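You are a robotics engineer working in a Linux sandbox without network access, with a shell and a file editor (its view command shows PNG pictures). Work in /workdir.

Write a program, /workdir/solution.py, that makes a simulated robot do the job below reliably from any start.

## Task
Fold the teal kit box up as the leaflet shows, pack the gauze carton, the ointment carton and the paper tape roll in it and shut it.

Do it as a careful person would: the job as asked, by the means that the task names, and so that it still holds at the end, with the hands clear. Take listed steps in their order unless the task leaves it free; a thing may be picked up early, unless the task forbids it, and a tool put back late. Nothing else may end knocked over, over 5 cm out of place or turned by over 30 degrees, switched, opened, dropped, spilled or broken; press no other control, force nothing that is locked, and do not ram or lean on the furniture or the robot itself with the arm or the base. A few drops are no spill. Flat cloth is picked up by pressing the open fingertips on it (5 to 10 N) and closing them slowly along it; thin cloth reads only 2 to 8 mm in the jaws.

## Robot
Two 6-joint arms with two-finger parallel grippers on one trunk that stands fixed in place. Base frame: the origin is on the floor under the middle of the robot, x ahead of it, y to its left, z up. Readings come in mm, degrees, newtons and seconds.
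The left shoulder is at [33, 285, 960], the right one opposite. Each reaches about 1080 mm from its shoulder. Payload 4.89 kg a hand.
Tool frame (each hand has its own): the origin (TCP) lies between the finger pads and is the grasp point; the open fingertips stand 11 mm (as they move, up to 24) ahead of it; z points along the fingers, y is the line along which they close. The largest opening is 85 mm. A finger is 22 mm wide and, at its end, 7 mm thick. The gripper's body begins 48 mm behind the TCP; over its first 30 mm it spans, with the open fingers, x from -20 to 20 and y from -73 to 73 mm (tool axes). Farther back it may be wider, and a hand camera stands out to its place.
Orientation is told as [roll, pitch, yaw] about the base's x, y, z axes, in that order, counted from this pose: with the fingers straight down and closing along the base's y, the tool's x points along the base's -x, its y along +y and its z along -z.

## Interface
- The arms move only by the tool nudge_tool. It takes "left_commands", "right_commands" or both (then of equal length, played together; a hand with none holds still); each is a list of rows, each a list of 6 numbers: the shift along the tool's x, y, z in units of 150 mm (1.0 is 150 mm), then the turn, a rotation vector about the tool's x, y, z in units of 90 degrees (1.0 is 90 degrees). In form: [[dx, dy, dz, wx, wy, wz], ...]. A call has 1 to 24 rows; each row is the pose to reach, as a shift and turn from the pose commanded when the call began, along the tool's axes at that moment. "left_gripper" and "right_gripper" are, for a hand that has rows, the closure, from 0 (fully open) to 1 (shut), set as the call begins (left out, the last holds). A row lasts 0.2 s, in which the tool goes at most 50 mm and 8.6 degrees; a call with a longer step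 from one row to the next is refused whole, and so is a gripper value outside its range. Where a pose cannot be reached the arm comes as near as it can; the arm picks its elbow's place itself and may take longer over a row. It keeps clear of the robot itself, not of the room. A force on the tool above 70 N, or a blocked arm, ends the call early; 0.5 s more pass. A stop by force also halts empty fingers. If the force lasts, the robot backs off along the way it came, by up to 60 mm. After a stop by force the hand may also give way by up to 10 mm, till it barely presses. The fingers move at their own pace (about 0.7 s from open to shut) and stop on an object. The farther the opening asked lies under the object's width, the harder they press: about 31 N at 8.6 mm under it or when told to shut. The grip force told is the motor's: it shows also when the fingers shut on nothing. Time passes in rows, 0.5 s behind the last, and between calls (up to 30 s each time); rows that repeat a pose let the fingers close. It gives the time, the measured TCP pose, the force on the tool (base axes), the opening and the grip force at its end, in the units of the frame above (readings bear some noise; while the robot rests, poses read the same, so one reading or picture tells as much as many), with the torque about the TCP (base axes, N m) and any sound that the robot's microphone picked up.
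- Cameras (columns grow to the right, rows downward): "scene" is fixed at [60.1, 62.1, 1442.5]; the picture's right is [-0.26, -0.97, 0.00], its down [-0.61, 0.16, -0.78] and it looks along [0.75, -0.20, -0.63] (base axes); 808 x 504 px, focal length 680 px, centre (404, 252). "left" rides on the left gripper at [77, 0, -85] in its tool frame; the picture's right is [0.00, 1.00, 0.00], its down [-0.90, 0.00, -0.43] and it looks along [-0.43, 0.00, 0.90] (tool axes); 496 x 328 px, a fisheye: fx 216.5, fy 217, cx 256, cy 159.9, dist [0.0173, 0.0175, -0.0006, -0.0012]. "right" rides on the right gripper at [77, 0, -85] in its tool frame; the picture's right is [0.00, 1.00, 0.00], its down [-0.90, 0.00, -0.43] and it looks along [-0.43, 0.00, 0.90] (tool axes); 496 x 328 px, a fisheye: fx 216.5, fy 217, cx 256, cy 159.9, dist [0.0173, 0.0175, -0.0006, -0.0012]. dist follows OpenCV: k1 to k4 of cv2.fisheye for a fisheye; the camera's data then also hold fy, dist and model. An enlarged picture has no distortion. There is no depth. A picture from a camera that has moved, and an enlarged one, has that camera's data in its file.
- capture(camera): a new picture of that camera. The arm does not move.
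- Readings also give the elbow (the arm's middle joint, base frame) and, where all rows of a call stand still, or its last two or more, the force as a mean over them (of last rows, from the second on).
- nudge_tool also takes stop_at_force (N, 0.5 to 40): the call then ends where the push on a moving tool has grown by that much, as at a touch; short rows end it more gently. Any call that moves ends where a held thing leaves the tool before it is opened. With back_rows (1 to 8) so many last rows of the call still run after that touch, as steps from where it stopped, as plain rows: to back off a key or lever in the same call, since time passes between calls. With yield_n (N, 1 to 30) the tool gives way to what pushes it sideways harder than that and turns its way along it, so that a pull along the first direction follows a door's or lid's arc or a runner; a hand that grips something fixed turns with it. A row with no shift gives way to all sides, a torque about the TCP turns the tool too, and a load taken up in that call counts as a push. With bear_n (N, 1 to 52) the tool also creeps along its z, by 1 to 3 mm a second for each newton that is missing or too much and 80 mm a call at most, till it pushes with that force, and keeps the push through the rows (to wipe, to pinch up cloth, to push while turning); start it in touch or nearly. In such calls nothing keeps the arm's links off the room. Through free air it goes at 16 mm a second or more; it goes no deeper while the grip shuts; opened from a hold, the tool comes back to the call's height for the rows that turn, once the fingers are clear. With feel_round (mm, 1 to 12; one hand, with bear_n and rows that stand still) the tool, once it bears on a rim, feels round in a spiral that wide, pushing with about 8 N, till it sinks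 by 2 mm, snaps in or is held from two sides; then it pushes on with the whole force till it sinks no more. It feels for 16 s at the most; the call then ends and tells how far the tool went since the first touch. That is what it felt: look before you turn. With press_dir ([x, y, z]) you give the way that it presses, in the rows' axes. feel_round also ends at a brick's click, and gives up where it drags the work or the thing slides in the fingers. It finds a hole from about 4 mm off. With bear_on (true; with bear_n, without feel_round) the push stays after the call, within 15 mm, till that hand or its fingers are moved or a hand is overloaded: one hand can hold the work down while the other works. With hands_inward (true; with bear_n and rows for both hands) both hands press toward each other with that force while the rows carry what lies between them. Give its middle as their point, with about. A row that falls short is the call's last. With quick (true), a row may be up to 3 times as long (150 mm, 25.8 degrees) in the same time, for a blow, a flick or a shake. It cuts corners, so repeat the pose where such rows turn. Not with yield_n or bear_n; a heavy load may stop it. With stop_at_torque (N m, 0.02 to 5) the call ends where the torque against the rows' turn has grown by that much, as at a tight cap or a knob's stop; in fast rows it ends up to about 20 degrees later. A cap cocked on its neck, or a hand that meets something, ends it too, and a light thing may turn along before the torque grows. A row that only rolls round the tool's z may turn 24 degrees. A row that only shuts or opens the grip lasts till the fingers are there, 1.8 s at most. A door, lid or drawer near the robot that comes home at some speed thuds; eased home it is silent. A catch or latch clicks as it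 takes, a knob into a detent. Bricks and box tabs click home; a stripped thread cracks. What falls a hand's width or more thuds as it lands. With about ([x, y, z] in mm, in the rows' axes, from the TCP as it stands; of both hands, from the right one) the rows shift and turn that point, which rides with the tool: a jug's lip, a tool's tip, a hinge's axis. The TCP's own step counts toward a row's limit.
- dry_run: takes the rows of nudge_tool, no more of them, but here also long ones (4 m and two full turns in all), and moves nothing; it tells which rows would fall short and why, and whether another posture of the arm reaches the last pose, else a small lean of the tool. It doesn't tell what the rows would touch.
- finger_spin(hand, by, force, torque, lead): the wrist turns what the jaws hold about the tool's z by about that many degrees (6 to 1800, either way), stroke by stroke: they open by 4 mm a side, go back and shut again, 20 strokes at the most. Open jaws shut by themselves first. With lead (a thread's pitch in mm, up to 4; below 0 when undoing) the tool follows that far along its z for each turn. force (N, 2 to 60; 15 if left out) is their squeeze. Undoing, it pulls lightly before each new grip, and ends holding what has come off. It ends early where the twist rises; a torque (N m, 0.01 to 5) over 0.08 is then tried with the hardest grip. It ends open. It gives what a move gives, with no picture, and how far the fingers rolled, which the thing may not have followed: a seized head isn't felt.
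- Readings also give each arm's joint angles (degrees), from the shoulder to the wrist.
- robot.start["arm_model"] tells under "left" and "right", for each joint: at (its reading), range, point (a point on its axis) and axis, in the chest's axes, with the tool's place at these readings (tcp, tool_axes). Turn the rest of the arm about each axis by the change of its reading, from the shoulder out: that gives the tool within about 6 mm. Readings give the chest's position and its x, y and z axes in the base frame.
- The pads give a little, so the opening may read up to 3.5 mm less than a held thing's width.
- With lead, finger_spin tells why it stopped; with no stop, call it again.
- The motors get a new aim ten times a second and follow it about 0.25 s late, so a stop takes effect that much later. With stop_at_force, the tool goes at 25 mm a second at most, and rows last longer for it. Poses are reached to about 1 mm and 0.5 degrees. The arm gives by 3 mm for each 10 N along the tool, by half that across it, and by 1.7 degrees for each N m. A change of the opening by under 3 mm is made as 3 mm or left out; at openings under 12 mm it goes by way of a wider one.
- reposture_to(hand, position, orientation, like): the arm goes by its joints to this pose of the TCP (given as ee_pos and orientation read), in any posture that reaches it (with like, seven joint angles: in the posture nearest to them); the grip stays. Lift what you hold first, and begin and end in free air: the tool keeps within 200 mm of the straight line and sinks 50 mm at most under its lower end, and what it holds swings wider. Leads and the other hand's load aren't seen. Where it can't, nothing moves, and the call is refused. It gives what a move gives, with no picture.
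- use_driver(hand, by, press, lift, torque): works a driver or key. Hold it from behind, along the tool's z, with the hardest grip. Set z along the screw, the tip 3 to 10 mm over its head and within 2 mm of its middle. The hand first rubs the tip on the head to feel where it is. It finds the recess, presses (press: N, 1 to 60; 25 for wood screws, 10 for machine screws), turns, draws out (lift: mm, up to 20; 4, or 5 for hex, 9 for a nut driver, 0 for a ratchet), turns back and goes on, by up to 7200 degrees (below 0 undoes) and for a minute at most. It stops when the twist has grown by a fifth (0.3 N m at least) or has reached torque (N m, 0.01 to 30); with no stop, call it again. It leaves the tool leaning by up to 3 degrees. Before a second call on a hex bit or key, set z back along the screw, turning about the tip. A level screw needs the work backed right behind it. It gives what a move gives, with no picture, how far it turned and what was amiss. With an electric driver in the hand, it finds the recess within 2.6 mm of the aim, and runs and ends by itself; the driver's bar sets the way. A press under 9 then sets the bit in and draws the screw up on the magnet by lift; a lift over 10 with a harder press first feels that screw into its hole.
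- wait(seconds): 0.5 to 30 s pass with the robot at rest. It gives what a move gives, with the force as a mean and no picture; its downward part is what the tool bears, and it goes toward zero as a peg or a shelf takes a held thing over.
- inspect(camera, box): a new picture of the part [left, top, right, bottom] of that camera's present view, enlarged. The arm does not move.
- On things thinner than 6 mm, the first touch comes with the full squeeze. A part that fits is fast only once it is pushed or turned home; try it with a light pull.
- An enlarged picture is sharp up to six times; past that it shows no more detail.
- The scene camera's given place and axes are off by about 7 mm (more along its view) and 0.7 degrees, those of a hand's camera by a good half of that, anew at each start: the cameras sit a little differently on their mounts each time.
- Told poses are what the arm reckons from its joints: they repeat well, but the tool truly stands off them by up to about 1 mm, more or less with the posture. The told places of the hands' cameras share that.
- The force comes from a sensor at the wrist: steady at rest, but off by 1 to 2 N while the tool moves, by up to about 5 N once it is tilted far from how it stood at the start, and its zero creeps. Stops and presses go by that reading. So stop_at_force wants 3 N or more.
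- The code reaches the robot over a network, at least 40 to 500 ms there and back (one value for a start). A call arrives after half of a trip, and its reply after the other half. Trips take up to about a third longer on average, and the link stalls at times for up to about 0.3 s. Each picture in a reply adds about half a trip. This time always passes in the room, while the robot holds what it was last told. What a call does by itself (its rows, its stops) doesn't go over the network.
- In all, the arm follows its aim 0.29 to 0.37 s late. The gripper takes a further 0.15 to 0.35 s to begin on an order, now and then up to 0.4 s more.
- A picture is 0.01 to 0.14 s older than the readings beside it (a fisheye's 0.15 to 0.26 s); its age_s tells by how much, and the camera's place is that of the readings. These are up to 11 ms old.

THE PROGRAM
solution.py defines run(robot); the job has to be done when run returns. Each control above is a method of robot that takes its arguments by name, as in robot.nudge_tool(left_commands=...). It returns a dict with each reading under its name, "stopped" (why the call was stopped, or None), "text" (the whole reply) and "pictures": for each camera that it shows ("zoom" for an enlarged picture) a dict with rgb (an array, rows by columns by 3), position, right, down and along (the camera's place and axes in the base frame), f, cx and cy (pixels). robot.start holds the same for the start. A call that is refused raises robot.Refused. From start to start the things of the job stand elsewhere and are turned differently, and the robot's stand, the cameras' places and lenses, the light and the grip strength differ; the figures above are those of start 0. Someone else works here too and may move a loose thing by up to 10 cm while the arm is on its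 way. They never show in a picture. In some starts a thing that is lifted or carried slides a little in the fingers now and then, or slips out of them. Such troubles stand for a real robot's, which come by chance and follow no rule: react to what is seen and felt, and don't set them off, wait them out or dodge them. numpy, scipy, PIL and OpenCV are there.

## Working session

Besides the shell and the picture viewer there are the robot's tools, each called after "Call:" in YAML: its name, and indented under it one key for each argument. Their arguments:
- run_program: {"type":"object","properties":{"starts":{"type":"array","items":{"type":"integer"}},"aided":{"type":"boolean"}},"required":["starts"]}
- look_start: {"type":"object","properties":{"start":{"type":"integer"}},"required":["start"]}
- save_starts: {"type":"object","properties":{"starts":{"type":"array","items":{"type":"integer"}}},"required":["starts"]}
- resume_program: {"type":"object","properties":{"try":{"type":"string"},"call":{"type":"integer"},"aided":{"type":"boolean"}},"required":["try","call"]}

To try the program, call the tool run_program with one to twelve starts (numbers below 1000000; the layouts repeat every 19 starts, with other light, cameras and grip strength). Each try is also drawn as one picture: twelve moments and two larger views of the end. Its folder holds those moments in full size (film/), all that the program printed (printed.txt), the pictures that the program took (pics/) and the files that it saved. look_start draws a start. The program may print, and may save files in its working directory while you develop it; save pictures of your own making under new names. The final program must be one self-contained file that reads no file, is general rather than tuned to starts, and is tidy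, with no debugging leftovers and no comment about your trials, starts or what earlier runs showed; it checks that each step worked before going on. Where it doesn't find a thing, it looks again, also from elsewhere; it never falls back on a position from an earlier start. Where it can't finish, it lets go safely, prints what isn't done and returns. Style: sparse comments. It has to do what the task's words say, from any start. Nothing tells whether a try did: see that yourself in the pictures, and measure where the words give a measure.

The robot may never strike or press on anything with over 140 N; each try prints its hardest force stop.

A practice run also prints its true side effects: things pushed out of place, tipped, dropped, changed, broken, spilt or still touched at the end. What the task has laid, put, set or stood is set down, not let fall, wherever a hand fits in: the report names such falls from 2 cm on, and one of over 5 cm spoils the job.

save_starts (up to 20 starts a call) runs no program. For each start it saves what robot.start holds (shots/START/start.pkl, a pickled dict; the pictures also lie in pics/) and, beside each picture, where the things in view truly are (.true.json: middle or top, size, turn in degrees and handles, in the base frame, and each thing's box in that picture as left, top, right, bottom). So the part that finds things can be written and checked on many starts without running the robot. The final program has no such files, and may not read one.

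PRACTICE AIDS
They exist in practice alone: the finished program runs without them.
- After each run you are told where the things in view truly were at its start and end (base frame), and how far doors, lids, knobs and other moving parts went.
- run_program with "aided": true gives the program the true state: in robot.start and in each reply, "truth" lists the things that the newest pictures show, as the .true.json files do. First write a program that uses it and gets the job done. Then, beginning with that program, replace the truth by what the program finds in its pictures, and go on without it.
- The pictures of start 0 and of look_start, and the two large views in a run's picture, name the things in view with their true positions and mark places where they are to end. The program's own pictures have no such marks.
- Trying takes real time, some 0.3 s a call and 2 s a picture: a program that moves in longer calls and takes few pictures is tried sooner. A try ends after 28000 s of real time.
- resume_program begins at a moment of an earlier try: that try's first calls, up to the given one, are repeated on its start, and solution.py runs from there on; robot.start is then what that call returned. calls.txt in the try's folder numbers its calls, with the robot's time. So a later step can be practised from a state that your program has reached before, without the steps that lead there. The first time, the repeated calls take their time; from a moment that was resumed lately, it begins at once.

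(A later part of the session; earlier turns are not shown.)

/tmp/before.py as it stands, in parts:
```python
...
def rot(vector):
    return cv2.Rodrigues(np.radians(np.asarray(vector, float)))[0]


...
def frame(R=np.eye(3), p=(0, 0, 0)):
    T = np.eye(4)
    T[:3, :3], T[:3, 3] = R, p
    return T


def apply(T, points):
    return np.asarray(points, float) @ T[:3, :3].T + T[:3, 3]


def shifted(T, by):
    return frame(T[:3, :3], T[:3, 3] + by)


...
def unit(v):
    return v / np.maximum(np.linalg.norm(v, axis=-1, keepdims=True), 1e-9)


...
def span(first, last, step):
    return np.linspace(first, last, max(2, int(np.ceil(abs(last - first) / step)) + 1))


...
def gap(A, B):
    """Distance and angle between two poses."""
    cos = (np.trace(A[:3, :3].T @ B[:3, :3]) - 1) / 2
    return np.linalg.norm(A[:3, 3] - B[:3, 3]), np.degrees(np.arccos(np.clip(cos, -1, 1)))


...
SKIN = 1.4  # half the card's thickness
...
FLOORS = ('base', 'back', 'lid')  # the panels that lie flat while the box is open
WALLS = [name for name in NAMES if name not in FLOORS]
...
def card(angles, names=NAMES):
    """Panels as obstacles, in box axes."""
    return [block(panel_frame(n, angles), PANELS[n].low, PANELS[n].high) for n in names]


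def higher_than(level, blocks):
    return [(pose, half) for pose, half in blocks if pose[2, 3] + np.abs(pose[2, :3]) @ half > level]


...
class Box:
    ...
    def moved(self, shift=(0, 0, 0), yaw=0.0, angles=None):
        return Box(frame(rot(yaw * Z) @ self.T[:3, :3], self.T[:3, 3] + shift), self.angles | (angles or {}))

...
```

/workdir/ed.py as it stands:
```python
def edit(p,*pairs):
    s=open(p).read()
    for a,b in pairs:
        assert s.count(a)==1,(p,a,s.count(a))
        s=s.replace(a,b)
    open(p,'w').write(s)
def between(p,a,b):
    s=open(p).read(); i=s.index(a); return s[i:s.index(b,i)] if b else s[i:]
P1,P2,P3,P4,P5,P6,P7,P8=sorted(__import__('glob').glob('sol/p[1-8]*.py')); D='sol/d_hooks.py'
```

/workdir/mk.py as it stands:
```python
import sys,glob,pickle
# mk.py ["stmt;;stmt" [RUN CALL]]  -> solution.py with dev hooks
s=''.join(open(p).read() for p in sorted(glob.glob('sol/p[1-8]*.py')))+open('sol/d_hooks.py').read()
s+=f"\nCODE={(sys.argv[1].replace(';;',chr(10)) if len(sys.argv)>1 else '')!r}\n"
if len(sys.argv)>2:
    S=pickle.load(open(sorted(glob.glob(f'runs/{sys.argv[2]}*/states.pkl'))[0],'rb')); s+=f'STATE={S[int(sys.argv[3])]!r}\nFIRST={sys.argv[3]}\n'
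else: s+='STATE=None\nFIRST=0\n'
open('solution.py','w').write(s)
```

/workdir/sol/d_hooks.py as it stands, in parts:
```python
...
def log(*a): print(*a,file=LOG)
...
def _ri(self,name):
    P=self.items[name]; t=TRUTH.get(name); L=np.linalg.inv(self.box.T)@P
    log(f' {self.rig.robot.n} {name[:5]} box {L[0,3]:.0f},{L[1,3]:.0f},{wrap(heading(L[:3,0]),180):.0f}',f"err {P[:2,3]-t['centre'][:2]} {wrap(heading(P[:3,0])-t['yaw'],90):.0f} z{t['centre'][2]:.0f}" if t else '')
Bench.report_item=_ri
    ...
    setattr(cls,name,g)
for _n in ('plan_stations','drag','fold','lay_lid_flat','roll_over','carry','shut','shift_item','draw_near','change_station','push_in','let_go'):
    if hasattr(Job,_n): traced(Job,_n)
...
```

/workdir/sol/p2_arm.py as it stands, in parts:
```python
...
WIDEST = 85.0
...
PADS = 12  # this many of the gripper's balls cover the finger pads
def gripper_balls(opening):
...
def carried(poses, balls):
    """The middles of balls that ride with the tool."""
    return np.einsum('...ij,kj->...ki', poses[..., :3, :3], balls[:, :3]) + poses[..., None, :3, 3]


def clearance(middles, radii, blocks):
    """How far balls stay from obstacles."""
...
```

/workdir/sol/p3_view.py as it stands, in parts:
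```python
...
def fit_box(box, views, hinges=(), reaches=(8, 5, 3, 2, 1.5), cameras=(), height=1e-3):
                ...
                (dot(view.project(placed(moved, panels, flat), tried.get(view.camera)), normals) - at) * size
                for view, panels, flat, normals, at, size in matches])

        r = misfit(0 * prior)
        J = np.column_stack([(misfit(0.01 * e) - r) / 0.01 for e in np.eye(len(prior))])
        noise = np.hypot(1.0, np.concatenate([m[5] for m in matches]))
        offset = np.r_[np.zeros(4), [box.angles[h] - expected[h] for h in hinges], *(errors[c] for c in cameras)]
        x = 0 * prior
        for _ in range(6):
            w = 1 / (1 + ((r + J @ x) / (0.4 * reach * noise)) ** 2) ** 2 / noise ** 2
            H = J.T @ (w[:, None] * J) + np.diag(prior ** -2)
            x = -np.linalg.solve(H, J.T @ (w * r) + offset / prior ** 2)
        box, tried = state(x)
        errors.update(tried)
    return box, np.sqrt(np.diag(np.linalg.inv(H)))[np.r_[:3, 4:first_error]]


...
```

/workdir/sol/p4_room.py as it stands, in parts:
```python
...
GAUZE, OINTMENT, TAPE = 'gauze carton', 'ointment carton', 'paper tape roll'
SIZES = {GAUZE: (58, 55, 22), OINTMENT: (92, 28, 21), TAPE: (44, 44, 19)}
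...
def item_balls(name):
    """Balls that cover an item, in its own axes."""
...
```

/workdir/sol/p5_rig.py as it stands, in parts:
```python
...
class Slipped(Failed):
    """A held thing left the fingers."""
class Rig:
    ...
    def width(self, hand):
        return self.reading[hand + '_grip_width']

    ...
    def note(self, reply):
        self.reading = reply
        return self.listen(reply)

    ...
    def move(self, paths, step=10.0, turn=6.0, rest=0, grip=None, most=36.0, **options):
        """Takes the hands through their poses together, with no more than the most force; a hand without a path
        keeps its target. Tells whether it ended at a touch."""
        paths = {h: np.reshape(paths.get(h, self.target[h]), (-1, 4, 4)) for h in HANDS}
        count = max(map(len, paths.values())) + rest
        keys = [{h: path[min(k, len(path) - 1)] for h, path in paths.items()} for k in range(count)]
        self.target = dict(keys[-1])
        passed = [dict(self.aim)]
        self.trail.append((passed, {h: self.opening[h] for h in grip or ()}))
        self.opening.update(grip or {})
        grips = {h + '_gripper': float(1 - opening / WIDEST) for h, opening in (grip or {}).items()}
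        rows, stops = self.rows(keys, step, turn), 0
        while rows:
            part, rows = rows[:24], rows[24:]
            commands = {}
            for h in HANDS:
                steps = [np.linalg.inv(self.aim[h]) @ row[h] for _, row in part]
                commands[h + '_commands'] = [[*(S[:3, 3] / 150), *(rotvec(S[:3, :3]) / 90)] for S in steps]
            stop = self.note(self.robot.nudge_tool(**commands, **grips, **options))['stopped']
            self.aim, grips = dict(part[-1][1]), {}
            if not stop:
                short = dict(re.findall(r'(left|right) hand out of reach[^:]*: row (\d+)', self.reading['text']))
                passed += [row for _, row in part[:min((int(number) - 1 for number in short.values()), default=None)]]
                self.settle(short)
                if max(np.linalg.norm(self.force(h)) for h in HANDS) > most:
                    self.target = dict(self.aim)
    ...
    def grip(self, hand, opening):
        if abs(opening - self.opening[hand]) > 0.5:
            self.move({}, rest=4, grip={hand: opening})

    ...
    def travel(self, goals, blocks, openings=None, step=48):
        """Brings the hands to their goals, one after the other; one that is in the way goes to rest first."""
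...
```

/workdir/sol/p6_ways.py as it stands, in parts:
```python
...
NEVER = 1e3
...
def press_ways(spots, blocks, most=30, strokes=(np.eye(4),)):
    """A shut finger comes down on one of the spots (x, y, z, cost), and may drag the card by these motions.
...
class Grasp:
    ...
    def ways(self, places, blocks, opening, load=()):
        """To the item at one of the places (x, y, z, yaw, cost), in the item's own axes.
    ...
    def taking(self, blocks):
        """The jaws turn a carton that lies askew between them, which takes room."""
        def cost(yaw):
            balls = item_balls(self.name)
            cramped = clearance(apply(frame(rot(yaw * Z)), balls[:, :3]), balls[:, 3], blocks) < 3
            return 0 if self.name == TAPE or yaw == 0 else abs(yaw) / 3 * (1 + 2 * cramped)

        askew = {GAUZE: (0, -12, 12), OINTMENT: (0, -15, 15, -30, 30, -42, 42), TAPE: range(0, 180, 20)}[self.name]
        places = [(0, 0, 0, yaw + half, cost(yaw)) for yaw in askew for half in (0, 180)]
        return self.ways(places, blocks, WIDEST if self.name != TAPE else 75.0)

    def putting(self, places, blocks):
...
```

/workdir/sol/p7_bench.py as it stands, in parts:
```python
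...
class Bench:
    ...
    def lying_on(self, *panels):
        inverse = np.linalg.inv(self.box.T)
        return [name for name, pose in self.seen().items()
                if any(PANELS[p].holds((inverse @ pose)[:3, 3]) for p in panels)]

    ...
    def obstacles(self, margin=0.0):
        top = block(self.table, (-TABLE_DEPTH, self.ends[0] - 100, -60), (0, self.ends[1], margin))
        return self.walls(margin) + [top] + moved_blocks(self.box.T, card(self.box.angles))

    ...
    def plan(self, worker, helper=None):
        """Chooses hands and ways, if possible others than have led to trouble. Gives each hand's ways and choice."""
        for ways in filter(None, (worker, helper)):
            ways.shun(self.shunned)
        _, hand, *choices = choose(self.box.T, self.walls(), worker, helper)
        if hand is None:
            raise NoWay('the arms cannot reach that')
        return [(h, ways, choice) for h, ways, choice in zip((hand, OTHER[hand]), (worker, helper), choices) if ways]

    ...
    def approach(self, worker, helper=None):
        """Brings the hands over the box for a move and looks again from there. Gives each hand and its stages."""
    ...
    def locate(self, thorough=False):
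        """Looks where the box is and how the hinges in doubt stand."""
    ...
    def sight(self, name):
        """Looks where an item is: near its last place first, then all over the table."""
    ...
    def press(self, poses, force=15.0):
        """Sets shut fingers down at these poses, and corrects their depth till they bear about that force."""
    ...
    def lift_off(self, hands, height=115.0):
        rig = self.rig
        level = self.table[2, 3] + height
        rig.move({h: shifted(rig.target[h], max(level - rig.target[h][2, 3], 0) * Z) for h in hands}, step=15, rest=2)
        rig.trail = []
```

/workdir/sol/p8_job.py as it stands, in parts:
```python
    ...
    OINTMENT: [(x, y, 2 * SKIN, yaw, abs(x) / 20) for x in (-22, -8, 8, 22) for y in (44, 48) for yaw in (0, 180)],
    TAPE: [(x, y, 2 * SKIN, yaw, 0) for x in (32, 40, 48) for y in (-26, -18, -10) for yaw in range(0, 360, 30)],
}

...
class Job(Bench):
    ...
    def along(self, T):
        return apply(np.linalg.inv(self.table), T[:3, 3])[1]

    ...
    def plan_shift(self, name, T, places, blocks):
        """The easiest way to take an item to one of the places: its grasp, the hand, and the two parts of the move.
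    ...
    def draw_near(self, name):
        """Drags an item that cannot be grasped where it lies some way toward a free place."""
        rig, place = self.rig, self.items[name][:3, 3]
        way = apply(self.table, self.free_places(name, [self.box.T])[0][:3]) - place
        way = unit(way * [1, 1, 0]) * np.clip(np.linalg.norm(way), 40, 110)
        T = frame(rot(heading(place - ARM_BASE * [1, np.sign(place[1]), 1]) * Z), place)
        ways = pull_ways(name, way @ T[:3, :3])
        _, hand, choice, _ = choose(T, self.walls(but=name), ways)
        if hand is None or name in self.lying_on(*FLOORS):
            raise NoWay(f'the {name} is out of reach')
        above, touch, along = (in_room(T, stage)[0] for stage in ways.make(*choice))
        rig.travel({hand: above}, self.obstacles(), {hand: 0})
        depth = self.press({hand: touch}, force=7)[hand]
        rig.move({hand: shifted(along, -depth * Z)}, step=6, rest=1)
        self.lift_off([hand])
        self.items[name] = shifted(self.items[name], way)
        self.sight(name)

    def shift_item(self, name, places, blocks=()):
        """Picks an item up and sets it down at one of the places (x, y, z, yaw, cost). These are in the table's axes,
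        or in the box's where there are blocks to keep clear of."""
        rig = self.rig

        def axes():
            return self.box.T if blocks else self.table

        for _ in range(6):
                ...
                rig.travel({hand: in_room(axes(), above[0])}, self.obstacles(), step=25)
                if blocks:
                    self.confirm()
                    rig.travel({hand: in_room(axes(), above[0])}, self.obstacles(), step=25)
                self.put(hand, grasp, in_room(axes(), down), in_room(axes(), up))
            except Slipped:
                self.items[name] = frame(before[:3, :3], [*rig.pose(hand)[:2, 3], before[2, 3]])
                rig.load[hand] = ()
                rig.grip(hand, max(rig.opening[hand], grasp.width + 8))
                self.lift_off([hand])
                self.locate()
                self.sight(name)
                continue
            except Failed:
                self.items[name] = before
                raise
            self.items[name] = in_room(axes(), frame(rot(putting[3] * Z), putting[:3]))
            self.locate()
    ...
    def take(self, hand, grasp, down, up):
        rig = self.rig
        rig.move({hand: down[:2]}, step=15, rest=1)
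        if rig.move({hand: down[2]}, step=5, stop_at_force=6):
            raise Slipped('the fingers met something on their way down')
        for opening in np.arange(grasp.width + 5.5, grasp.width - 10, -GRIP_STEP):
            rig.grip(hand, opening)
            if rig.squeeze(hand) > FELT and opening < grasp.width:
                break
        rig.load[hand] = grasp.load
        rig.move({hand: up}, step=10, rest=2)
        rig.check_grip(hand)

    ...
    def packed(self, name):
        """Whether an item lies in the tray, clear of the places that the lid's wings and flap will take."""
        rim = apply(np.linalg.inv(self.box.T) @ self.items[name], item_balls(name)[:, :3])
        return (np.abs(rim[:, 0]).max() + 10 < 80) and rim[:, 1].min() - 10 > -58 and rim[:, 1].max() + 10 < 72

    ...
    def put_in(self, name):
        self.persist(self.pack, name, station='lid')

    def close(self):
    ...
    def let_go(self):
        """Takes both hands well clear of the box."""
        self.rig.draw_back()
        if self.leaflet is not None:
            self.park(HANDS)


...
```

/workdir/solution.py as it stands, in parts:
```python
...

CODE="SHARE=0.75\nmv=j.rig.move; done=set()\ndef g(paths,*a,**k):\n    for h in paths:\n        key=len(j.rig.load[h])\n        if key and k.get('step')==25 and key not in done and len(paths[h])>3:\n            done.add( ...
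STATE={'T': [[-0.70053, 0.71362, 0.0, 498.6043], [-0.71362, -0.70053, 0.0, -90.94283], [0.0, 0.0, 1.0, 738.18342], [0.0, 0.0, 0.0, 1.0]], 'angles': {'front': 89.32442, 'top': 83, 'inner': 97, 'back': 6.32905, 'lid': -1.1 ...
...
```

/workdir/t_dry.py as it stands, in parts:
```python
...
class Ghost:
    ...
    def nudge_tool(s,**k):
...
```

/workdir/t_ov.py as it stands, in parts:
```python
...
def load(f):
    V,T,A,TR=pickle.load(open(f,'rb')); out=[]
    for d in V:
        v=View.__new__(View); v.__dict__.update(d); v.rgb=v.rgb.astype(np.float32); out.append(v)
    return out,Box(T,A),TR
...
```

```bash
cd /workdir; export OMP_NUM_THREADS=1; cat > t_e.py <<'E'
from ed import *
edit(P6,('''        """The jaws turn a carton that lies askew between them, which takes room."""
        def cost(yaw):
            balls = item_balls(self.name)
            cramped = clearance(apply(frame(rot(yaw * Z)), balls[:, :3]), balls[:, 3], blocks) < 3
            return 0 if self.name == TAPE or yaw == 0 else abs(yaw) / 3 * (1 + 2 * cramped)

        askew = {GAUZE: (0, -12, 12), OINTMENT: (0, -15, 15, -30, 30, -42, 42), TAPE: range(0, 180, 20)}[self.name]
        places = [(0, 0, 0, yaw + half, cost(yaw)) for yaw in askew for half in (0, 180)]
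        return self.ways(places, blocks, WIDEST if self.name != TAPE else 75.0)
''','''        """The jaws must not shut on a wall. They turn a carton that lies askew between them, which takes room."""
        opening, balls = WIDEST if self.name != TAPE else 75.0, item_balls(self.name)
        pads = np.vstack([gripper_balls(width)[:PADS] for width in span(self.width, opening, 12)])

        def cost(yaw, half):
            if clearance(carried(frame(rot((yaw + half + self.turn) * Z)) @ self.tool, pads), pads[:, 3], blocks) < 0:
                return NEVER
            cramped = clearance(apply(frame(rot(yaw * Z)), balls[:, :3]), balls[:, 3], blocks) < 3
            return 0 if self.name == TAPE or yaw == 0 else abs(yaw) / 3 * (1 + 2 * cramped)

        askew = {GAUZE: (0, -12, 12), OINTMENT: (0, -15, 15, -30, 30, -42, 42), TAPE: range(0, 180, 20)}[self.name]
        return self.ways([(0, 0, 0, yaw + half, cost(yaw, half)) for yaw in askew for half in (0, 180)], blocks, opening)
'''))
edit(P8,('''    TAPE: [(x, y, 2 * SKIN, yaw, 0) for x in (32, 40, 48) for y in (-26, -18, -10) for yaw in range(0, 360, 30)],
''','''    TAPE: [(x, y, 2 * SKIN, yaw, 40 * (x < 30 or y > 0)) for x in (-40, -15, 10, 32, 40, 48)
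           for y in (-26, -18, -10, 15, 40) for yaw in range(0, 360, 30)],
'''),
('''        if hand is None or name in self.lying_on(*FLOORS):
''','''        if hand is None:
'''),
('''    def shift_item(self, name, places, blocks=()):''','''    def draw_free(self, name):
        """Drags an item that lies on the box, too near to its walls for the fingers, toward the open middle."""
        place = (np.linalg.inv(self.box.T) @ self.items[name])[:3, 3]
        way = ((0, 10 if place[1] < 74 else 165, 0) - place) * [1, 1, 0]
        way = unit(way) * min(np.linalg.norm(way), 45)
        top = (*place[:2], 2 * SKIN + SIZES[name][2], 0)
        hand, (_, touch, along) = self.approach(press_ways([top], card(self.box.angles), strokes=[frame(p=way)]))
        depth = self.press({hand: touch[0]}, force=6)[hand]
        self.rig.move({hand: shifted(along[0], -depth * Z)}, step=5, rest=1)
        self.lift_off([hand])
        self.locate()
        self.sight(name)

    def topple(self, name):
        """Pushes an item that has fallen onto a wall off its top. Tells whether it was there and has moved."""
        before, balls = self.items[name], item_balls(name)
        pose, walls = np.linalg.inv(self.box.T) @ before, higher_than(20, card(self.box.angles, WALLS))
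        middles = apply(pose, balls[:, :3])
        room = np.array([clearance(middles[:, None], balls[:1, 3], [wall]) for wall in walls])
        if room.min(initial=0) > -4:
            return False
        nearest = room.min(1).argmin()
        F, half = walls[nearest]
        way = unit(F[:3, 2] * [1, 1, 0]) * np.sign(F[:3, 2] @ (pose[:3, 3] - F[:3, 3]))
        start = (*(middles[room[nearest] < -2].mean(0) - 60 * way)[:2], F[2, 3] + np.abs(F[2, :3]) @ half + 3, 0)
        hand, (_, down, along) = self.approach(press_ways([start], walls, most=20, strokes=[frame(p=85 * way)]))
        self.rig.move({hand: [*down, *along]}, step=5, stop_at_force=6)
        self.lift_off([hand])
        self.locate()
        self.sight(name)
        return gap(before, self.items[name])[0] > 6

    def shift_item(self, name, places, blocks=()):'''),
('''        for _ in range(6):
            plan = self.plan_shift(name, axes(), places, blocks)
            if plan is None:
                self.draw_near(name)
                continue
''','''        for _ in range(8):
            if self.topple(name):
                continue
            plan = self.plan_shift(name, axes(), places, blocks)
            if plan is None:
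                if blocks and self.packed(name):
                    return
                (self.draw_free if name in self.lying_on(*FLOORS) else self.draw_near)(name)
                continue
'''),
('''                break
        rig.load[hand] = grasp.load
''','''                break
        if rig.width(hand) > grasp.width + 3.5:
            raise Slipped('the fingers hold something too wide')
        rig.load[hand] = grasp.load
'''),
('''                rig.grip(hand, max(rig.opening[hand], grasp.width + 8))
''','''                rig.grip(hand, max(rig.opening[hand], grasp.width + 12))
'''))
s=open(D).read()
s=s.replace("'draw_near','change_station'","'draw_near','draw_free','change_station'")
s=s.replace("""z{t['centre'][2]:.0f}" if t""","""z{t['centre'][2]:.0f} t{t.get('tilt',0)}" if t""")
open(D,'w').write(s)
E
python t_e.py; cat > drop.txt <<'E'
mv=j.rig.move; todo=dict(DROPS); cur=[None]; si=j.shift_item
def s(name,*a): cur[0]=name[0]; return si(name,*a)
j.shift_item=s
def g(paths,*a,**k):
    for h in paths:
        if len(j.rig.load[h]) and k.get('step')==25 and todo.get(cur[0]) and len(paths[h])>1:
            x,y,yaw=todo[cur[0]].pop(0); P=paths[h][-1]; L=np.linalg.inv(j.box.T); mid=apply(P,np.array(j.rig.load[h])[:,:3]).mean(0)
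            goal=apply(j.box.T,(x,y,apply(L,mid)[2])); G=frame(rot(yaw*Z),goal)@frame(p=-mid)@P
            todo2=todo[cur[0]]; todo[cur[0]]=[]; j.rig.travel({h:G},j.obstacles(),step=25); todo[cur[0]]=todo2
            for c in (0.0,1-j.rig.opening[h]/85): j.rig.note(robot.nudge_tool(**{h+'_commands':[[0]*6]*5,h+'_gripper':float(c)}))
            log('   DROPPED at',x,y,yaw); raise Slipped('injected')
    return mv(paths,*a,**k)
j.rig.move=g
for n in SIZES: j.put_in(n)
j.close();;j.let_go()
E
python mk.py "DROPS={'g':[(-75,190,10)],'o':[(-66,200,25)],'p':[(-60,60,0)]};;$(cat drop.txt)" 064_start55 375
```

```text
(no output)
```

Call:
resume_program:
  try: "064_start55"
  call: 375
  aided: true

```text
start 55: the program ran to its end; ended at 1813 s after 625 calls; force stops 0; side effects: paper tape roll was let fall 4 cm into its place; picture: runs/069_start55/film.png
truly, at the start (base frame, mm): teal kit box middle [722.0, -195.0, 741.0], turned -123.0 degrees; gauze carton middle [1120.0, -386.0, 751.0], turned -177.0 degrees; teal kit box inside top [723.0, -196.0, 743.0], turned -123.0 degrees; ointment carton middle [955.0, -519.0, 750.0], turned 169.0 degrees; paper tape roll middle [620.0, 247.0, 749.0], turned 79.0 degrees; teal kit box right side middle [658.0, -291.0, 741.0], turned to 0.0 degrees (shut 90.0, open 0.0); teal kit box right front ear middle [575.0, -236.0, 741.0], turned to -0.0 degrees (shut 90.0, open 0.0); teal kit box left front ear middle [702.0, -43.0, 741.0], turned to -0.0 degrees (shut 90.0, open 0.0); teal kit box inner wall middle [594.0, -111.0, 741.0], turned to 0.0 degrees (shut 90.0, open 0.0); teal kit box right back ear middle [740.0, -345.0, 741.0], turned to 0.0 degrees (shut 90.0, open 0.0); teal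 kit box wall top middle [617.0, -126.0, 741.0], turned to -0.0 degrees (shut 90.0, open 0.0); teal kit box front wall middle [640.0, -141.0, 741.0], turned to -0.0 degrees (shut 90.0, open 0.0); teal kit box right lid wing middle [826.0, -390.0, 741.0], turned to 0.0 degrees (shut 90.0, open 0.0); teal kit box back wall middle [804.0, -249.0, 741.0], turned to -0.0 degrees (shut 90.0, open 0.0); teal kit box left side middle [786.0, -98.0, 741.0], turned to 0.0 degrees (shut 90.0, open 0.0); leaflet middle [929.0, 42.0, 873.0], turned -48.0 degrees
truly, at the end (base frame, mm): teal kit box middle [552.0, -40.0, 741.0], turned -140.0 degrees; gauze carton middle [567.0, -10.0, 754.0], turned -45.0 degrees; teal kit box inside top [553.0, -41.0, 743.0], turned -140.0 degrees; ointment carton middle [572.0, -83.0, 753.0], turned -137.0 degrees; paper tape roll middle [618.0, -30.0, 765.0], turned 46.0 degrees
truly, parts that move: teal kit box right side turns from 90 (shut) to 0 (open) degrees: 0 at the start, 0 to 90.3 on the way, 90.2 at the end; teal kit box right front ear turns from 90 (shut) to 0 (open) degrees: -0 at the start, -0 to 89.6 on the way, 89.6 at the end; teal kit box left front ear turns from 90 (shut) to 0 (open) degrees: -0 at the start, -0 to 90.9 on the way, 89.6 at the end; teal kit box inner wall turns from 90 (shut) to 0 (open) degrees: 0 at the start, 0 to 95 on the way, 93.6 at the end; teal kit box right back ear turns from 90 (shut) to 0 (open) degrees: 0 at the start, 0 to 93.4 on the way, 91 at the end; teal kit box wall top turns from 90 (shut) to 0 (open) degrees: -0 at the start, -0 to 85.9 on the way, 85.5 at the end; teal kit box front wall turns from 90 (shut) to 0 (open) degrees: -0 at the start, -0 to 90.5 on the way, 89.4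 at the end; teal kit box right lid wing turns from 90 (shut) to 0 (open) degrees: 0 at the start, 0 to 97 on the way, 96.9 at the end
```

```bash
cd /workdir; cat > ld.py <<'E'
import sys,glob,re
for f in sorted(glob.glob(f'runs/{sys.argv[1]}_*/log.txt')):
    for l in open(f):
        if re.match(r' \d+ see ',l) and not re.search(r' 0\.[0-6]\d/|=',l): continue
        if 'holds' in l and len(sys.argv)<3: continue
        print(l.rstrip()[:150])
E
python ld.py 069
```

```text
#378 shift_item gauze carton
#378 shift_item gauze carton
   plan r turn 0 lean -42 [0, 0, 0, 180] [0, 190, 3, 270]
 384 gauze box -225,648,-43 err [-0.9  1.7] 0 z751 t0
   DROPPED at -75 190 10
 400 see -45,-271,-0.0 err [-0.1 -0.4] 0.4 0.56/636 sd0.4
 415 see1 -46,-272,-0.0 err [-0.2  0.7] 0.4 0.77/1016 sd0.4
 418 gauze box -13,204,-85 err [1.3 1.1] 0 z754 t180
   plan l turn 0 lean -15 [0, 0, 0, 180] [-20, 190, 3, 0]
 423 gauze box -14,206,-85 err [2.8 0.1] 0 z754 t180
 444 gauze box -21,188,1 err [-0.1  0.6] 0 z754 t180
#444 shift_item gauze carton
   plan l turn 0 lean 0 [0, 0, 0, 0] [-30, -20, 3, 90]
 449 gauze box -21,188,-0 err [-0.1  0.1] -1 z754 t180
 471 gauze box -31,-21,-89 err [0.2 1.5] 0 z754 t180
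#471 shift_item ointment carton
   plan r turn 0 lean -15 [0, 0, 0, 180] [-8, 44, 3, 180]
 475 ointm box -15,624,-56 err [-0.8  1.3] 0 z750 t0
   DROPPED at -66 200 25
 493 see -46,-273,0.1 err [-0.9  0.2] 0.5 0.61/563 sd0.4
 507 see1 -46,-273,0.2 err [-0.5  0.2] 0.6 0.80/1025 sd0.3
 510 ointm box -64,215,11 err [12.9 -3.4] -12 z779 t34
   plan l[-148,209,61,0,0,0]
 523 ointm box -48,218,3 err [13.8 -7.1] -21 z775 t27
   plan l[-144,215,61,0,0,0]
 535 ointm box -46,213,19 err [ 7.5 -4.1] -6 z775 t27
   plan l[-141,201,61,0,0,0]
 547 ointm box -32,205,27 err [1.8 0.8] 0 z754 t0
   plan l turn 0 lean 0 [0, 0, 0, 180] [-8, 44, 3, 180]
 553 ointm box -32,205,28 err [1.8 0.3] 1 z754 t0
  STOP 558 stopped in row 5 (left hand): the held thing left the tool; the comman
 576 ointm box -8,44,-1 err [-1.3  0.7] 0 z753 t0
#576 shift_item paper tape roll
   plan r turn 0 lean 0 [0, 0, 0, 0] [40, -10, 3, 150]
 582 paper box -324,-152,-46 err [-0.6 -0.2] 11 z749 t0
   DROPPED at -60 60 0
 600 paper box -60,68,-46 err [  9.2 -20.4] -9 z783 t63
   plan l[-61,133,50,0,0,0]
 616 paper box 9,18,-46 err [-64.1 -44.1] 31 z781 t110
   plan l turn 0 lean 0 [0, 0, 0, 320] [40, -10, 3, 330]
 621 paper box -71,92,-46 err [ 44.9 -39.1] 31 z781 t110
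   plan l turn 0 lean 0 [0, 0, 0, 320] [40, -10, 3, 330]
 625 paper box -14,19,-46 err [-47.1 -28.1] 31 z781 t110
   plan l turn 0 lean 0 [0, 0, 0, 320] [40, -10, 3, 330]
 629 paper box -12,18,-46 err [-49.1 -29.1] 31 z781 t110
 638 paper box -5,22,-46 err [-54.7 -34.2] 45 z764 t90
   plan l turn 0 lean 0 [0, 0, 0, 320] [40, -10, 3, 330]
 642 paper box -87,52,-46 err [24.3  2.8] 45 z764 t90
   plan l[-154,52,52,0,0,0]
 656 paper box -5,20,-46 err [-57.5 -33.5] 45 z764 t90
   plan l turn 0 lean 0 [0, 0, 0, 320] [40, -10, 3, 330]
 661 paper box -105,32,-46 err [21.5 29.5] 45 z764 t90
 TROUBLE 661 Failed the paper tape roll could not be moved in persist pack s shift_item
#664 shift_item paper tape roll
   plan l[-34,31,52,0,0,0]
 678 paper box -49,19,-46 err [-26.5  -1.5] 45 z764 t90
   plan l turn 0 lean -15 [0, 0, 0, 20] [32, -18, 3, 330]
 684 paper box -117,83,-46 err [66.5  1.5] 45 z764 t90
   plan l turn 0 lean 0 [0, 0, 0, 220] [40, -10, 3, 330]
 689 paper box -4,18,-46 err [-59.5 -32.5] 45 z764 t90
   plan l turn 0 lean 0 [0, 0, 0, 320] [40, -10, 3, 330]
 693 paper box -104,30,-46 err [19.5 29.5] 45 z764 t90
   plan l[-33,30,52,0,0,0]
 707 paper box -52,20,-46 err [-24.5  -0.5] 45 z764 t90
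   plan l turn 0 lean -15 [0, 0, 0, 20] [32, -18, 3, 330]
 713 paper box -118,86,-46 err [68.5  0.5] 45 z764 t90
   plan l turn 0 lean 0 [0, 0, 0, 220] [40, -10, 3, 330]
 718 paper box -3,18,-46 err [-60.5 -33.5] 45 z764 t90
   plan l turn 0 lean 0 [0, 0, 0, 320] [40, -10, 3, 330]
 722 paper box -88,53,-46 err [24.5  2.5] 45 z764 t90
 TROUBLE 722 Failed the paper tape roll could not be moved in persist pack s shift_item
#725 shift_item paper tape roll
   plan l[-153,53,52,0,0,0]
 739 paper box -11,20,-46 err [-53.3 -29.7] 45 z764 t90
   plan l turn 0 lean 0 [0, 0, 0, 320] [40, -10, 3, 330]
 744 paper box -2,21,-46 err [-58.3 -36.7] 45 z764 t90
 753 paper box -57,55,-46 err [  4.6 -20.6] 45 z764 t90
   plan l[-58,125,50,0,0,0]
 767 paper box -6,19,-46 err [-56.9 -32.1] 45 z764 t90
   plan l turn 0 lean 0 [0, 0, 0, 320] [40, -10, 3, 330]
 772 paper box -6,22,-46 err [-54.9 -34.1] 45 z764 t90
 781 paper box -57,55,-46 err [  5.  -21.4] 45 z764 t90
   plan l[-58,126,50,0,0,0]
 795 paper box -6,18,-46 err [-57.4 -31.9] 45 z764 t90
   plan l turn 0 lean 0 [0, 0, 0, 320] [40, -10, 3, 330]
 800 paper box -86,53,-46 err [23.6  0.1] 45 z764 t90
   plan l[-152,53,52,0,0,0]
 814 paper box -27,65,-46 err [ -9.7 -49.8] 45 z764 t90
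   plan l[-40,130,50,0,0,0]
 827 paper box -28,19,-46 err [-41.4 -16.7] 45 z764 t90
 TROUBLE 827 Failed the paper tape roll could not be moved in persist pack s shift_item
#830 carry
   plan l[0,0]
#843 carry
   plan l[0,0]
 858 gauze box -31,-12,-86 err [0.2 0.7] -1 z754 t180
 861 ointm box 2,44,1 err [-0.5 -0.3] 0 z753 t0
 864 paper box -114,23,-46 err [22.3 40.8] 45 z764 t90
#864 shift_item paper tape roll
   plan l turn 0 lean -15 [0, 0, 0, 220] [32, -18, 3, 210]
 869 paper box -41,19,-46 err [-31.7  -8.2] 45 z764 t90
   plan r turn 0 lean 30 [0, 0, 0, 160] [40, -18, 3, 150]
 877 paper box 106,-52,-46 err [-185.7  -63.2] 45 z764 t90
   plan l[36,-52,52,0,0,0]
 894 paper box -26,65,-45 err [ -9.7 -50.2] 45 z764 t90
   plan l[-39,129,50,0,0,0]
 907 paper box -42,20,-45 err [-30.4  -8. ] 45 z764 t90
   plan l turn 0 lean 0 [0, 0, 0, 200] [32, -10, 3, 150]
 912 paper box -41,19,-45 err [-31.4  -8. ] 45 z764 t90
 921 paper box -40,20,-45 err [-32.2 -10.2] -45 z764 t90
   plan r turn 0 lean 30 [0, 0, 0, 160] [40, -18, 3, 150]
 928 paper box -27,24,-45 err [-38.2 -22.2] -45 z764 t90
   plan r turn 0 lean 0 [0, 0, 0, 120] [32, -10, 3, 150]
 932 paper box -39,25,-45 err [-29.2 -14.2] -45 z764 t90
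   plan r turn 0 lean -15 [0, 0, 0, 120] [32, -18, 3, 210]
 936 paper box -39,21,-45 err [-32.2 -11.2] -45 z764 t90
 942 see -47,-274,-0.1 err [-1.7  0.7] -0.6 0.69/485 sd0.3
 958 see1 -47,-274,0.2 err [-1.5  0.5] -0.3 0.87/906 sd0.3
 961 paper box 5,22,-45 err [-54.3 -35. ] 38 z765 t90
 TROUBLE 961 Failed the paper tape roll could not be moved in persist pack s shift_item
#964 shut
   plan r[180,60,0] l[0,90,0]
 986 see -49,-278,-3.7 err [2.  0.5] -0.2 0.75/303 sd0.2 back=88(88) lid=91(92)
#986 push_in
   plan l[0,15]
 998 see -119,-272,-5.4 err [-0.7  1.2] 0.1 0.97/160 sd0.3 lid=94(92)
#998 let_go
# 1000 end {'front': 89, 'top': 86, 'inner': 94, 'back': 88, 'lid': 92, 'flap': 87, 'ns': 90, 'nfe': 90, 'nbe': 91, 'nw': 97, 'fs': 90, 'ffe': 90, 'fb
```

```bash
cd /workdir; export OMP_NUM_THREADS=1; cat > t_e.py <<'E'
from ed import *
edit(P8,('''        pose, walls = np.linalg.inv(self.box.T) @ before, higher_than(20, card(self.box.angles, WALLS))
''','''        pose = np.linalg.inv(self.box.T) @ before
        walls = higher_than(20, card(self.box.angles | {'back': 0, 'lid': 0}, WALLS))
'''))
E
python t_e.py; python mk.py "DROPS={'g':[(-10,285,10),(-68,62,30)],'o':[(-66,200,25),(-55,75,70),(-55,190,85),(-20,-5,20)]};;$(cat drop.txt)" 064_start55 375
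```

```text
(no output)
```

Call:
resume_program:
  try: "064_start55"
  call: 375
  aided: true

```text
start 55: the program ran to its end; ended at 2459 s after 781 calls; force stops 0; side effects: w gauze is still touched; w roll is still touched; ointment carton was let fall 5 cm into its place; picture: runs/070_start55/film.png
truly, at the start (base frame, mm): teal kit box middle [722.0, -195.0, 741.0], turned -123.0 degrees; gauze carton middle [1120.0, -386.0, 751.0], turned -177.0 degrees; teal kit box inside top [723.0, -196.0, 743.0], turned -123.0 degrees; ointment carton middle [955.0, -519.0, 750.0], turned 169.0 degrees; paper tape roll middle [620.0, 247.0, 749.0], turned 79.0 degrees; teal kit box right side middle [658.0, -291.0, 741.0], turned to 0.0 degrees (shut 90.0, open 0.0); teal kit box right front ear middle [575.0, -236.0, 741.0], turned to -0.0 degrees (shut 90.0, open 0.0); teal kit box left front ear middle [702.0, -43.0, 741.0], turned to -0.0 degrees (shut 90.0, open 0.0); teal kit box inner wall middle [594.0, -111.0, 741.0], turned to 0.0 degrees (shut 90.0, open 0.0); teal kit box right back ear middle [740.0, -345.0, 741.0], turned to 0.0 degrees (shut 90.0, open 0.0); teal kit box wall top middle [617.0, -126.0, 741.0], turned to -0.0 degrees (shut 90.0, open 0.0); teal kit box front wall middle [640.0, -141.0, 741.0], turned to -0.0 degrees (shut 90.0, open 0.0); teal kit box right lid wing middle [826.0, -390.0, 741.0], turned to 0.0 degrees (shut 90.0, open 0.0); teal kit box back wall middle [804.0, -249.0, 741.0], turned to -0.0 degrees (shut 90.0, open 0.0); teal kit box left side middle [786.0, -98.0, 741.0], turned to 0.0 degrees (shut 90.0, open 0.0); leaflet middle [929.0, 42.0, 873.0], turned -48.0 degrees
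truly, at the end (base frame, mm): teal kit box middle [498.0, -92.0, 741.0], turned -135.0 degrees; gauze carton middle [485.0, -114.0, 754.0], turned -26.0 degrees; teal kit box inside top [500.0, -93.0, 743.0], turned -135.0 degrees; ointment carton middle [544.0, -72.0, 753.0], turned 180.0 degrees; paper tape roll middle [469.0, -106.0, 774.0], turned 120.0 degrees; teal kit box right side middle [434.0, -156.0, 766.0], turned to 90.2 degrees (shut 90.0, open 0.0); teal kit box inner wall middle [451.0, -44.0, 766.0], turned to 93.3 degrees (shut 90.0, open 0.0); teal kit box wall top middle [448.0, -42.0, 790.0], turned to 85.8 degrees (shut 90.0, open 0.0); teal kit box front wall middle [446.0, -39.0, 766.0], turned to 89.4 degrees (shut 90.0, open 0.0); teal kit box right back ear middle [502.0, -186.0, 765.0], turned to 92.9 degrees (shut 90.0, open 0.0); teal kit box back wall middle [568.0, -161.0, 744.0], turned to 6.6 degrees (shut 90.0, open 0.0); teal kit box left side middle [562.0, -27.0, 766.0], turned to 91.5 degrees (shut 90.0, open 0.0); teal kit box left back ear middle [596.0, -98.0, 765.0], turned to 82.6 degrees (shut 90.0, open 0.0); teal kit box lid middle [634.0, -226.0, 754.0], turned to -1.3 degrees (shut 90.0, open 0.0); teal kit box right lid wing middle [575.0, -287.0, 772.0], turned to 96.8 degrees (shut 90.0, open 0.0); teal kit box left lid wing middle [694.0, -166.0, 772.0], turned to 98.0 degrees (shut 90.0, open 0.0)
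truly, parts that move: teal kit box right side turns from 90 (shut) to 0 (open) degrees: 0 at the start, 0 to 90.3 on the way, 90.2 at the end; teal kit box right front ear turns from 90 (shut) to 0 (open) degrees: -0 at the start, -0 to 89.6 on the way, 89.6 at the end; teal kit box left front ear turns from 90 (shut) to 0 (open) degrees: -0 at the start, -0 to 89.6 on the way, 89.6 at the end; teal kit box inner wall turns from 90 (shut) to 0 (open) degrees: 0 at the start, 0 to 95 on the way, 93.3 at the end; teal kit box right back ear turns from 90 (shut) to 0 (open) degrees: 0 at the start, 0 to 93.4 on the way, 92.9 at the end; teal kit box wall top turns from 90 (shut) to 0 (open) degrees: -0 at the start, -0 to 86.1 on the way, 85.8 at the end; teal kit box front wall turns from 90 (shut) to 0 (open) degrees: -0 at the start, -0 to 89.5 on the way, 89.4 at the end; teal kit box right lid wing turns from 90 (shut) to 0 (open) degrees: 0 at the start, 0 to 97 on the way, 96.8 at the end
423, in g
    return f(self,*a,**k)
  File "solution.py", line 2134, in shift_item
    self.put(hand, grasp, in_room(axes(), down), in_room(axes(), up))
    ~~~~~~~~^^^^^^^^^^^^^^^^^^^^^^^^^^^^^^^^^^^^^^^^^^^^^^^^^^^^^^^^^
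  File "solution.py", line 2172, in put
    raise Failed(f'the {grasp.name} met something on its way down')
<run_path>.Failed: the paper tape roll met something on its way down
```

```bash
cd /workdir; python ld.py 070 | cut -c1-130 | head -120
```

```text
#378 shift_item gauze carton
#378 shift_item gauze carton
   plan r turn 0 lean -42 [0, 0, 0, 180] [0, 190, 3, 270]
 384 gauze box -225,648,-43 err [-0.9  1.7] 0 z751 t0
   DROPPED at -10 285 10
 403 gauze box -21,343,-79 err [-0.6  1.5] -1 z751 t180
   plan r turn 0 lean 0 [0, 0, 0, 0] [-20, 190, 3, 0]
 408 gauze box -21,342,-78 err [-1.1  2. ] 0 z751 t180
   DROPPED at -68 62 30
 428 gauze box -28,5,-66 err [-0.6  0.5] 1 z754 t0
   plan l turn 90 lean 0 [0, 0, 0, 0] [-20, 190, 3, 90]
 434 gauze box -26,4,-67 err [-2.1 -0.5] 0 z754 t0
 457 gauze box -20,190,89 err [0.8 0.9] -1 z754 t0
#457 shift_item gauze carton
   plan l turn 90 lean 0 [0, 0, 0, 0] [-30, -20, 3, 0]
 462 gauze box -20,189,90 err [0.3 1.4] -0 z754 t0
 485 gauze box -31,-24,-1 err [-0.8  2.1] -1 z754 t0
#485 shift_item ointment carton
   plan r turn 0 lean -15 [0, 0, 0, 180] [-8, 44, 3, 180]
 489 ointm box -16,621,-56 err [-0.8  1.3] 0 z750 t0
   DROPPED at -66 200 25
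 507 see -46,-270,-0.1 err [-1.1  0.4] 0.4 0.63/579 sd0.4
 521 see1 -47,-269,-0.1 err [-0.6  0.4] 0.4 0.79/1008 sd0.3
 524 ointm box -60,215,13 err [12.2 -3.9] -14 z778 t33
   plan l[-147,208,44,0,0,0]
 538 ointm box -25,186,36 err [3.7 0.4] 0 z757 t90
   plan l turn 0 lean 0 [0, 0, 0, 180] [-8, 44, 3, 180]
 544 ointm box -25,186,36 err [3.7 0.4] 0 z757 t90
   DROPPED at -55 75 70
 564 ointm box -11,58,70 err [-0.6  1.5] 2 z754 t179
   plan r turn 0 lean 30 [0, 0, 0, 195] [-8, 44, 3, 0]
 571 ointm box -12,63,68 err [ 3.4 -1. ] 0 z754 t179
  STOP 576 stopped in row 5 (right hand): the held thing left the tool; the comma
   DROPPED at -55 190 85
 588 see -58,-260,0.4 err [-0.2  0.6] -0.1 0.82/562 sd0.2 fbe=89(82)
 591 ointm box -49,187,85 err [ 1.6 -0.5] 0 z754 t180
#591 draw_free ointment carton
   plan l[-49,187,24,0,0,0]
 597 see -57,-260,0.5 err [-0.3  0.6] -0.0 0.86/696 sd0.3 fbe=89(82)
 604 see -56,-268,-3.5 err [-1.1  0.3] -0.1 0.91/628 sd0.3 back=6(0) fbe=89(82)
 607 ointm box -26,182,67 err [-1.3  0.3] 0 z754 t180
   plan r turn 0 lean -15 [0, 0, 0, 180] [-8, 44, 3, 180]
 614 ointm box -28,184,67 err [ 1.7 -0.2] 0 z754 t180
   DROPPED at -20 -5 20
 629 see -54,-267,-3.0 err [-2.8 -1.9] 0.5 0.67/365 sd0.4 fbe=89(82)
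 643 see1 -57,-267,-3.1 err [-0.6  0.5] 0.3 0.83/985 sd0.3 fbe=89(82)
 646 ointm box -37,3,23 err [12.8  0.6] 1 z775 t180
   plan l turn 0 lean -15 [0, 0, 0, 180] [-8, 44, 3, 180]
 651 ointm box -17,-13,88 err [-12.7  -1.4] -24 z775 t180
   plan l turn 0 lean 0 [0, 0, 0, 0] [-8, 44, 3, 180]
 655 ointm box -49,-35,-0 err [-4.2 36.6] -22 z775 t180
 TROUBLE 655 Failed the ointment carton could not be moved in persist pack s shift_item
 658 see -57,-268,-3.2 err [-0.7  0.9] 0.2 0.93/520 sd0.3 fbe=89(82)
#658 carry
   plan l[0,0]
 663 see -57,-268,-3.1 err [-1.2  0.9] 0.4 0.94/519 sd0.3 fbe=89(82)
 671 see -47,-273,-0.0 err [-0.8  1.3] 0.4 0.93/482 sd0.3 fbe=89(82)
#671 shift_item ointment carton
   plan l[-145,-35,52,0,0,0]
 676 see -47,-273,-0.1 err [-0.8  1.1] 0.3 0.91/558 sd0.3 fbe=89(82)
 682 see -46,-273,0.1 err [-1.2  0.7] 0.5 0.91/643 sd0.3 fbe=89(82)
 685 ointm box -51,-34,10 err [-3.5 32.4] -15 z775 t180
#685 draw_free ointment carton
   plan l[-51,-34,24,120,-15,0]
 689 see -47,-273,-0.2 err [-0.4  1.4] 0.3 0.93/463 sd0.3 fbe=89(82)
   force 691 [-3.3  5.7 51.6] [0.3 0.  0.9]
 TROUBLE 691 Failed a hand met something hard in shift_item draw_free press move
 696 see -46,-274,0.0 err [-0.5  0.5] 0.4 0.93/478 sd0.3 fbe=89(82)
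#696 shift_item ointment carton
   plan l[-146,-40,52,0,0,0]
 700 see -45,-275,0.1 err [-1.1  0.2] 0.6 0.91/557 sd0.3 fbe=89(82)
 706 see -45,-274,0.2 err [-1.2 -0.1] 0.6 0.92/625 sd0.3 fbe=89(82)
 709 ointm box -49,-28,6 err [-3.2 29.6] -19 z775 t180
   plan l turn 0 lean 30 [0, 0, 0, 42] [-8, 44, 3, 0]
 714 ointm box -48,-29,7 err [-4.2 29.6] -18 z775 t180
 725 see -46,-269,-0.6 err [-0.1  0.7] -0.1 0.95/368 sd0.3 fbe=89(82)
 TROUBLE 728 Failed the ointment carton met something on its way down in pack s shift_item put
 746 see -47,-275,0.7 err [-0.9  0.7] 0.2 0.94/365 sd0.3 fbe=89(82)
#746 shift_item ointment carton
#746 draw_free ointment carton
   plan l[-47,-35,24,120,-15,0]
 751 see -46,-275,0.8 err [-1.   0.6] 0.2 0.93/456 sd0.3 fbe=89(82)
 758 see -38,-283,1.9 err [-11.8  45.7] 0.3 0.10/459 sd1.5 fbe=89(82)
 774 see1 -13,-243,1.8 err [-1.2  0.1] 0.3 0.78/852 sd0.4 fbe=89(82)
 777 ointm box -26,21,9 err [ -9.2 -22.6] -2 z753 t180
   plan l turn 0 lean 0 [0, 0, 0, 42] [-8, 44, 3, 180]
 782 ointm box -49,14,-79 err [ 1.3 -0.6] 0 z753 t180
   plan l turn 0 lean 30 [0, 0, 0, 30] [-8, 44, 3, 0]
 786 ointm box -51,14,-79 err [2.3 1.4] 0 z753 t180
 792 see -17,-245,0.6 err [-1.1  2.5] 0.0 0.83/463 sd0.4 fbe=89(82)
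 795 ointm box -12,-10,13 err [-40.7  -9.1] 2 z753 t180
   plan l turn 0 lean -15 [0, 0, 0, 0] [-8, 44, 3, 180]
 801 ointm box -26,20,16 err [ -9.2 -19.6] 5 z753 t180
   plan l turn 0 lean 0 [0, 0, 0, 210] [-8, 44, 3, 180]
 806 ointm box -47,14,-80 err [ 0.8 -0.6] -1 z753 t180
   plan l turn 0 lean 30 [0, 0, 0, 30] [-8, 44, 3, 0]
 810 ointm box -40,16,-68 err [-2.7 -6.6] 11 z753 t180
 821 see -12,-240,8.0 err [-0.4  1.2] -0.5 0.94/380 sd0.3 fbe=89(83)
 TROUBLE 821 Failed the box has moved in pack s shift_item confirm
 836 see -12,-242,8.0 err [-1.4  1. ] 0.5 0.88/551 sd0.4 fbe=89(83)
#836 carry
   plan l[0,0]
 841 see -11,-241,8.2 err [-1.2  0.2] 0.6 0.86/494 sd0.4 fbe=89(83)
 849 see -46,-274,0.2 err [-1.6  0.9] 0.6 0.92/477 sd0.3 fbe=89(83)
#849 shift_item paper tape roll
   plan r turn 0 lean 0 [0, 0, 0, 0] [32, -10, 3, 180]
 856 paper box -325,-149,-46 err [-0.6 -0.2] 11 z749 t0
 867 see -46,-274,0.4 err [-1.  1.] 0.8 0.66/435 sd0.4 fbe=89(83)
 881 see1 -46,-274,0.1 err [-1.2  0.6] 0.6 0.88/1045 sd0.3 fbe=89(83)
 TROUBLE 884 Failed the paper tape roll met something on its way down in pack s shift_item put
 914 see -42,-271,0.4 err [-2.1 -3.3] 0.9 0.72/423 sd0.4 fbe=89(83)
#914 shift_item paper tape roll
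   plan r turn 0 lean 0 [0, 0, 0, 0] [32, -10, 3, 180]
 918 paper box -329,-150,-46 err [-0.6 -0.2] 12 z749 t0
 929 see -47,-274,0.2 err [-0.6  1.3] 0.6 0.68/463 sd0.3 fbe=89(83)
 943 see1 -46,-273,0.1 err [-1.2  0.5] 0.6 0.86/1069 sd0.3 fbe=89(83)
 TROUBLE 947 Failed the paper tape roll met something on its way down in pack s shift_item put
 978 see -41,-271,0.5 err [-1.6 -3.8] -0.1 0.72/422 sd0.4 fbe=89(83)
#978 shift_item paper tape roll
   plan r turn 0 lean 0 [0, 0, 0, 0] [32, -10, 3, 180]
```

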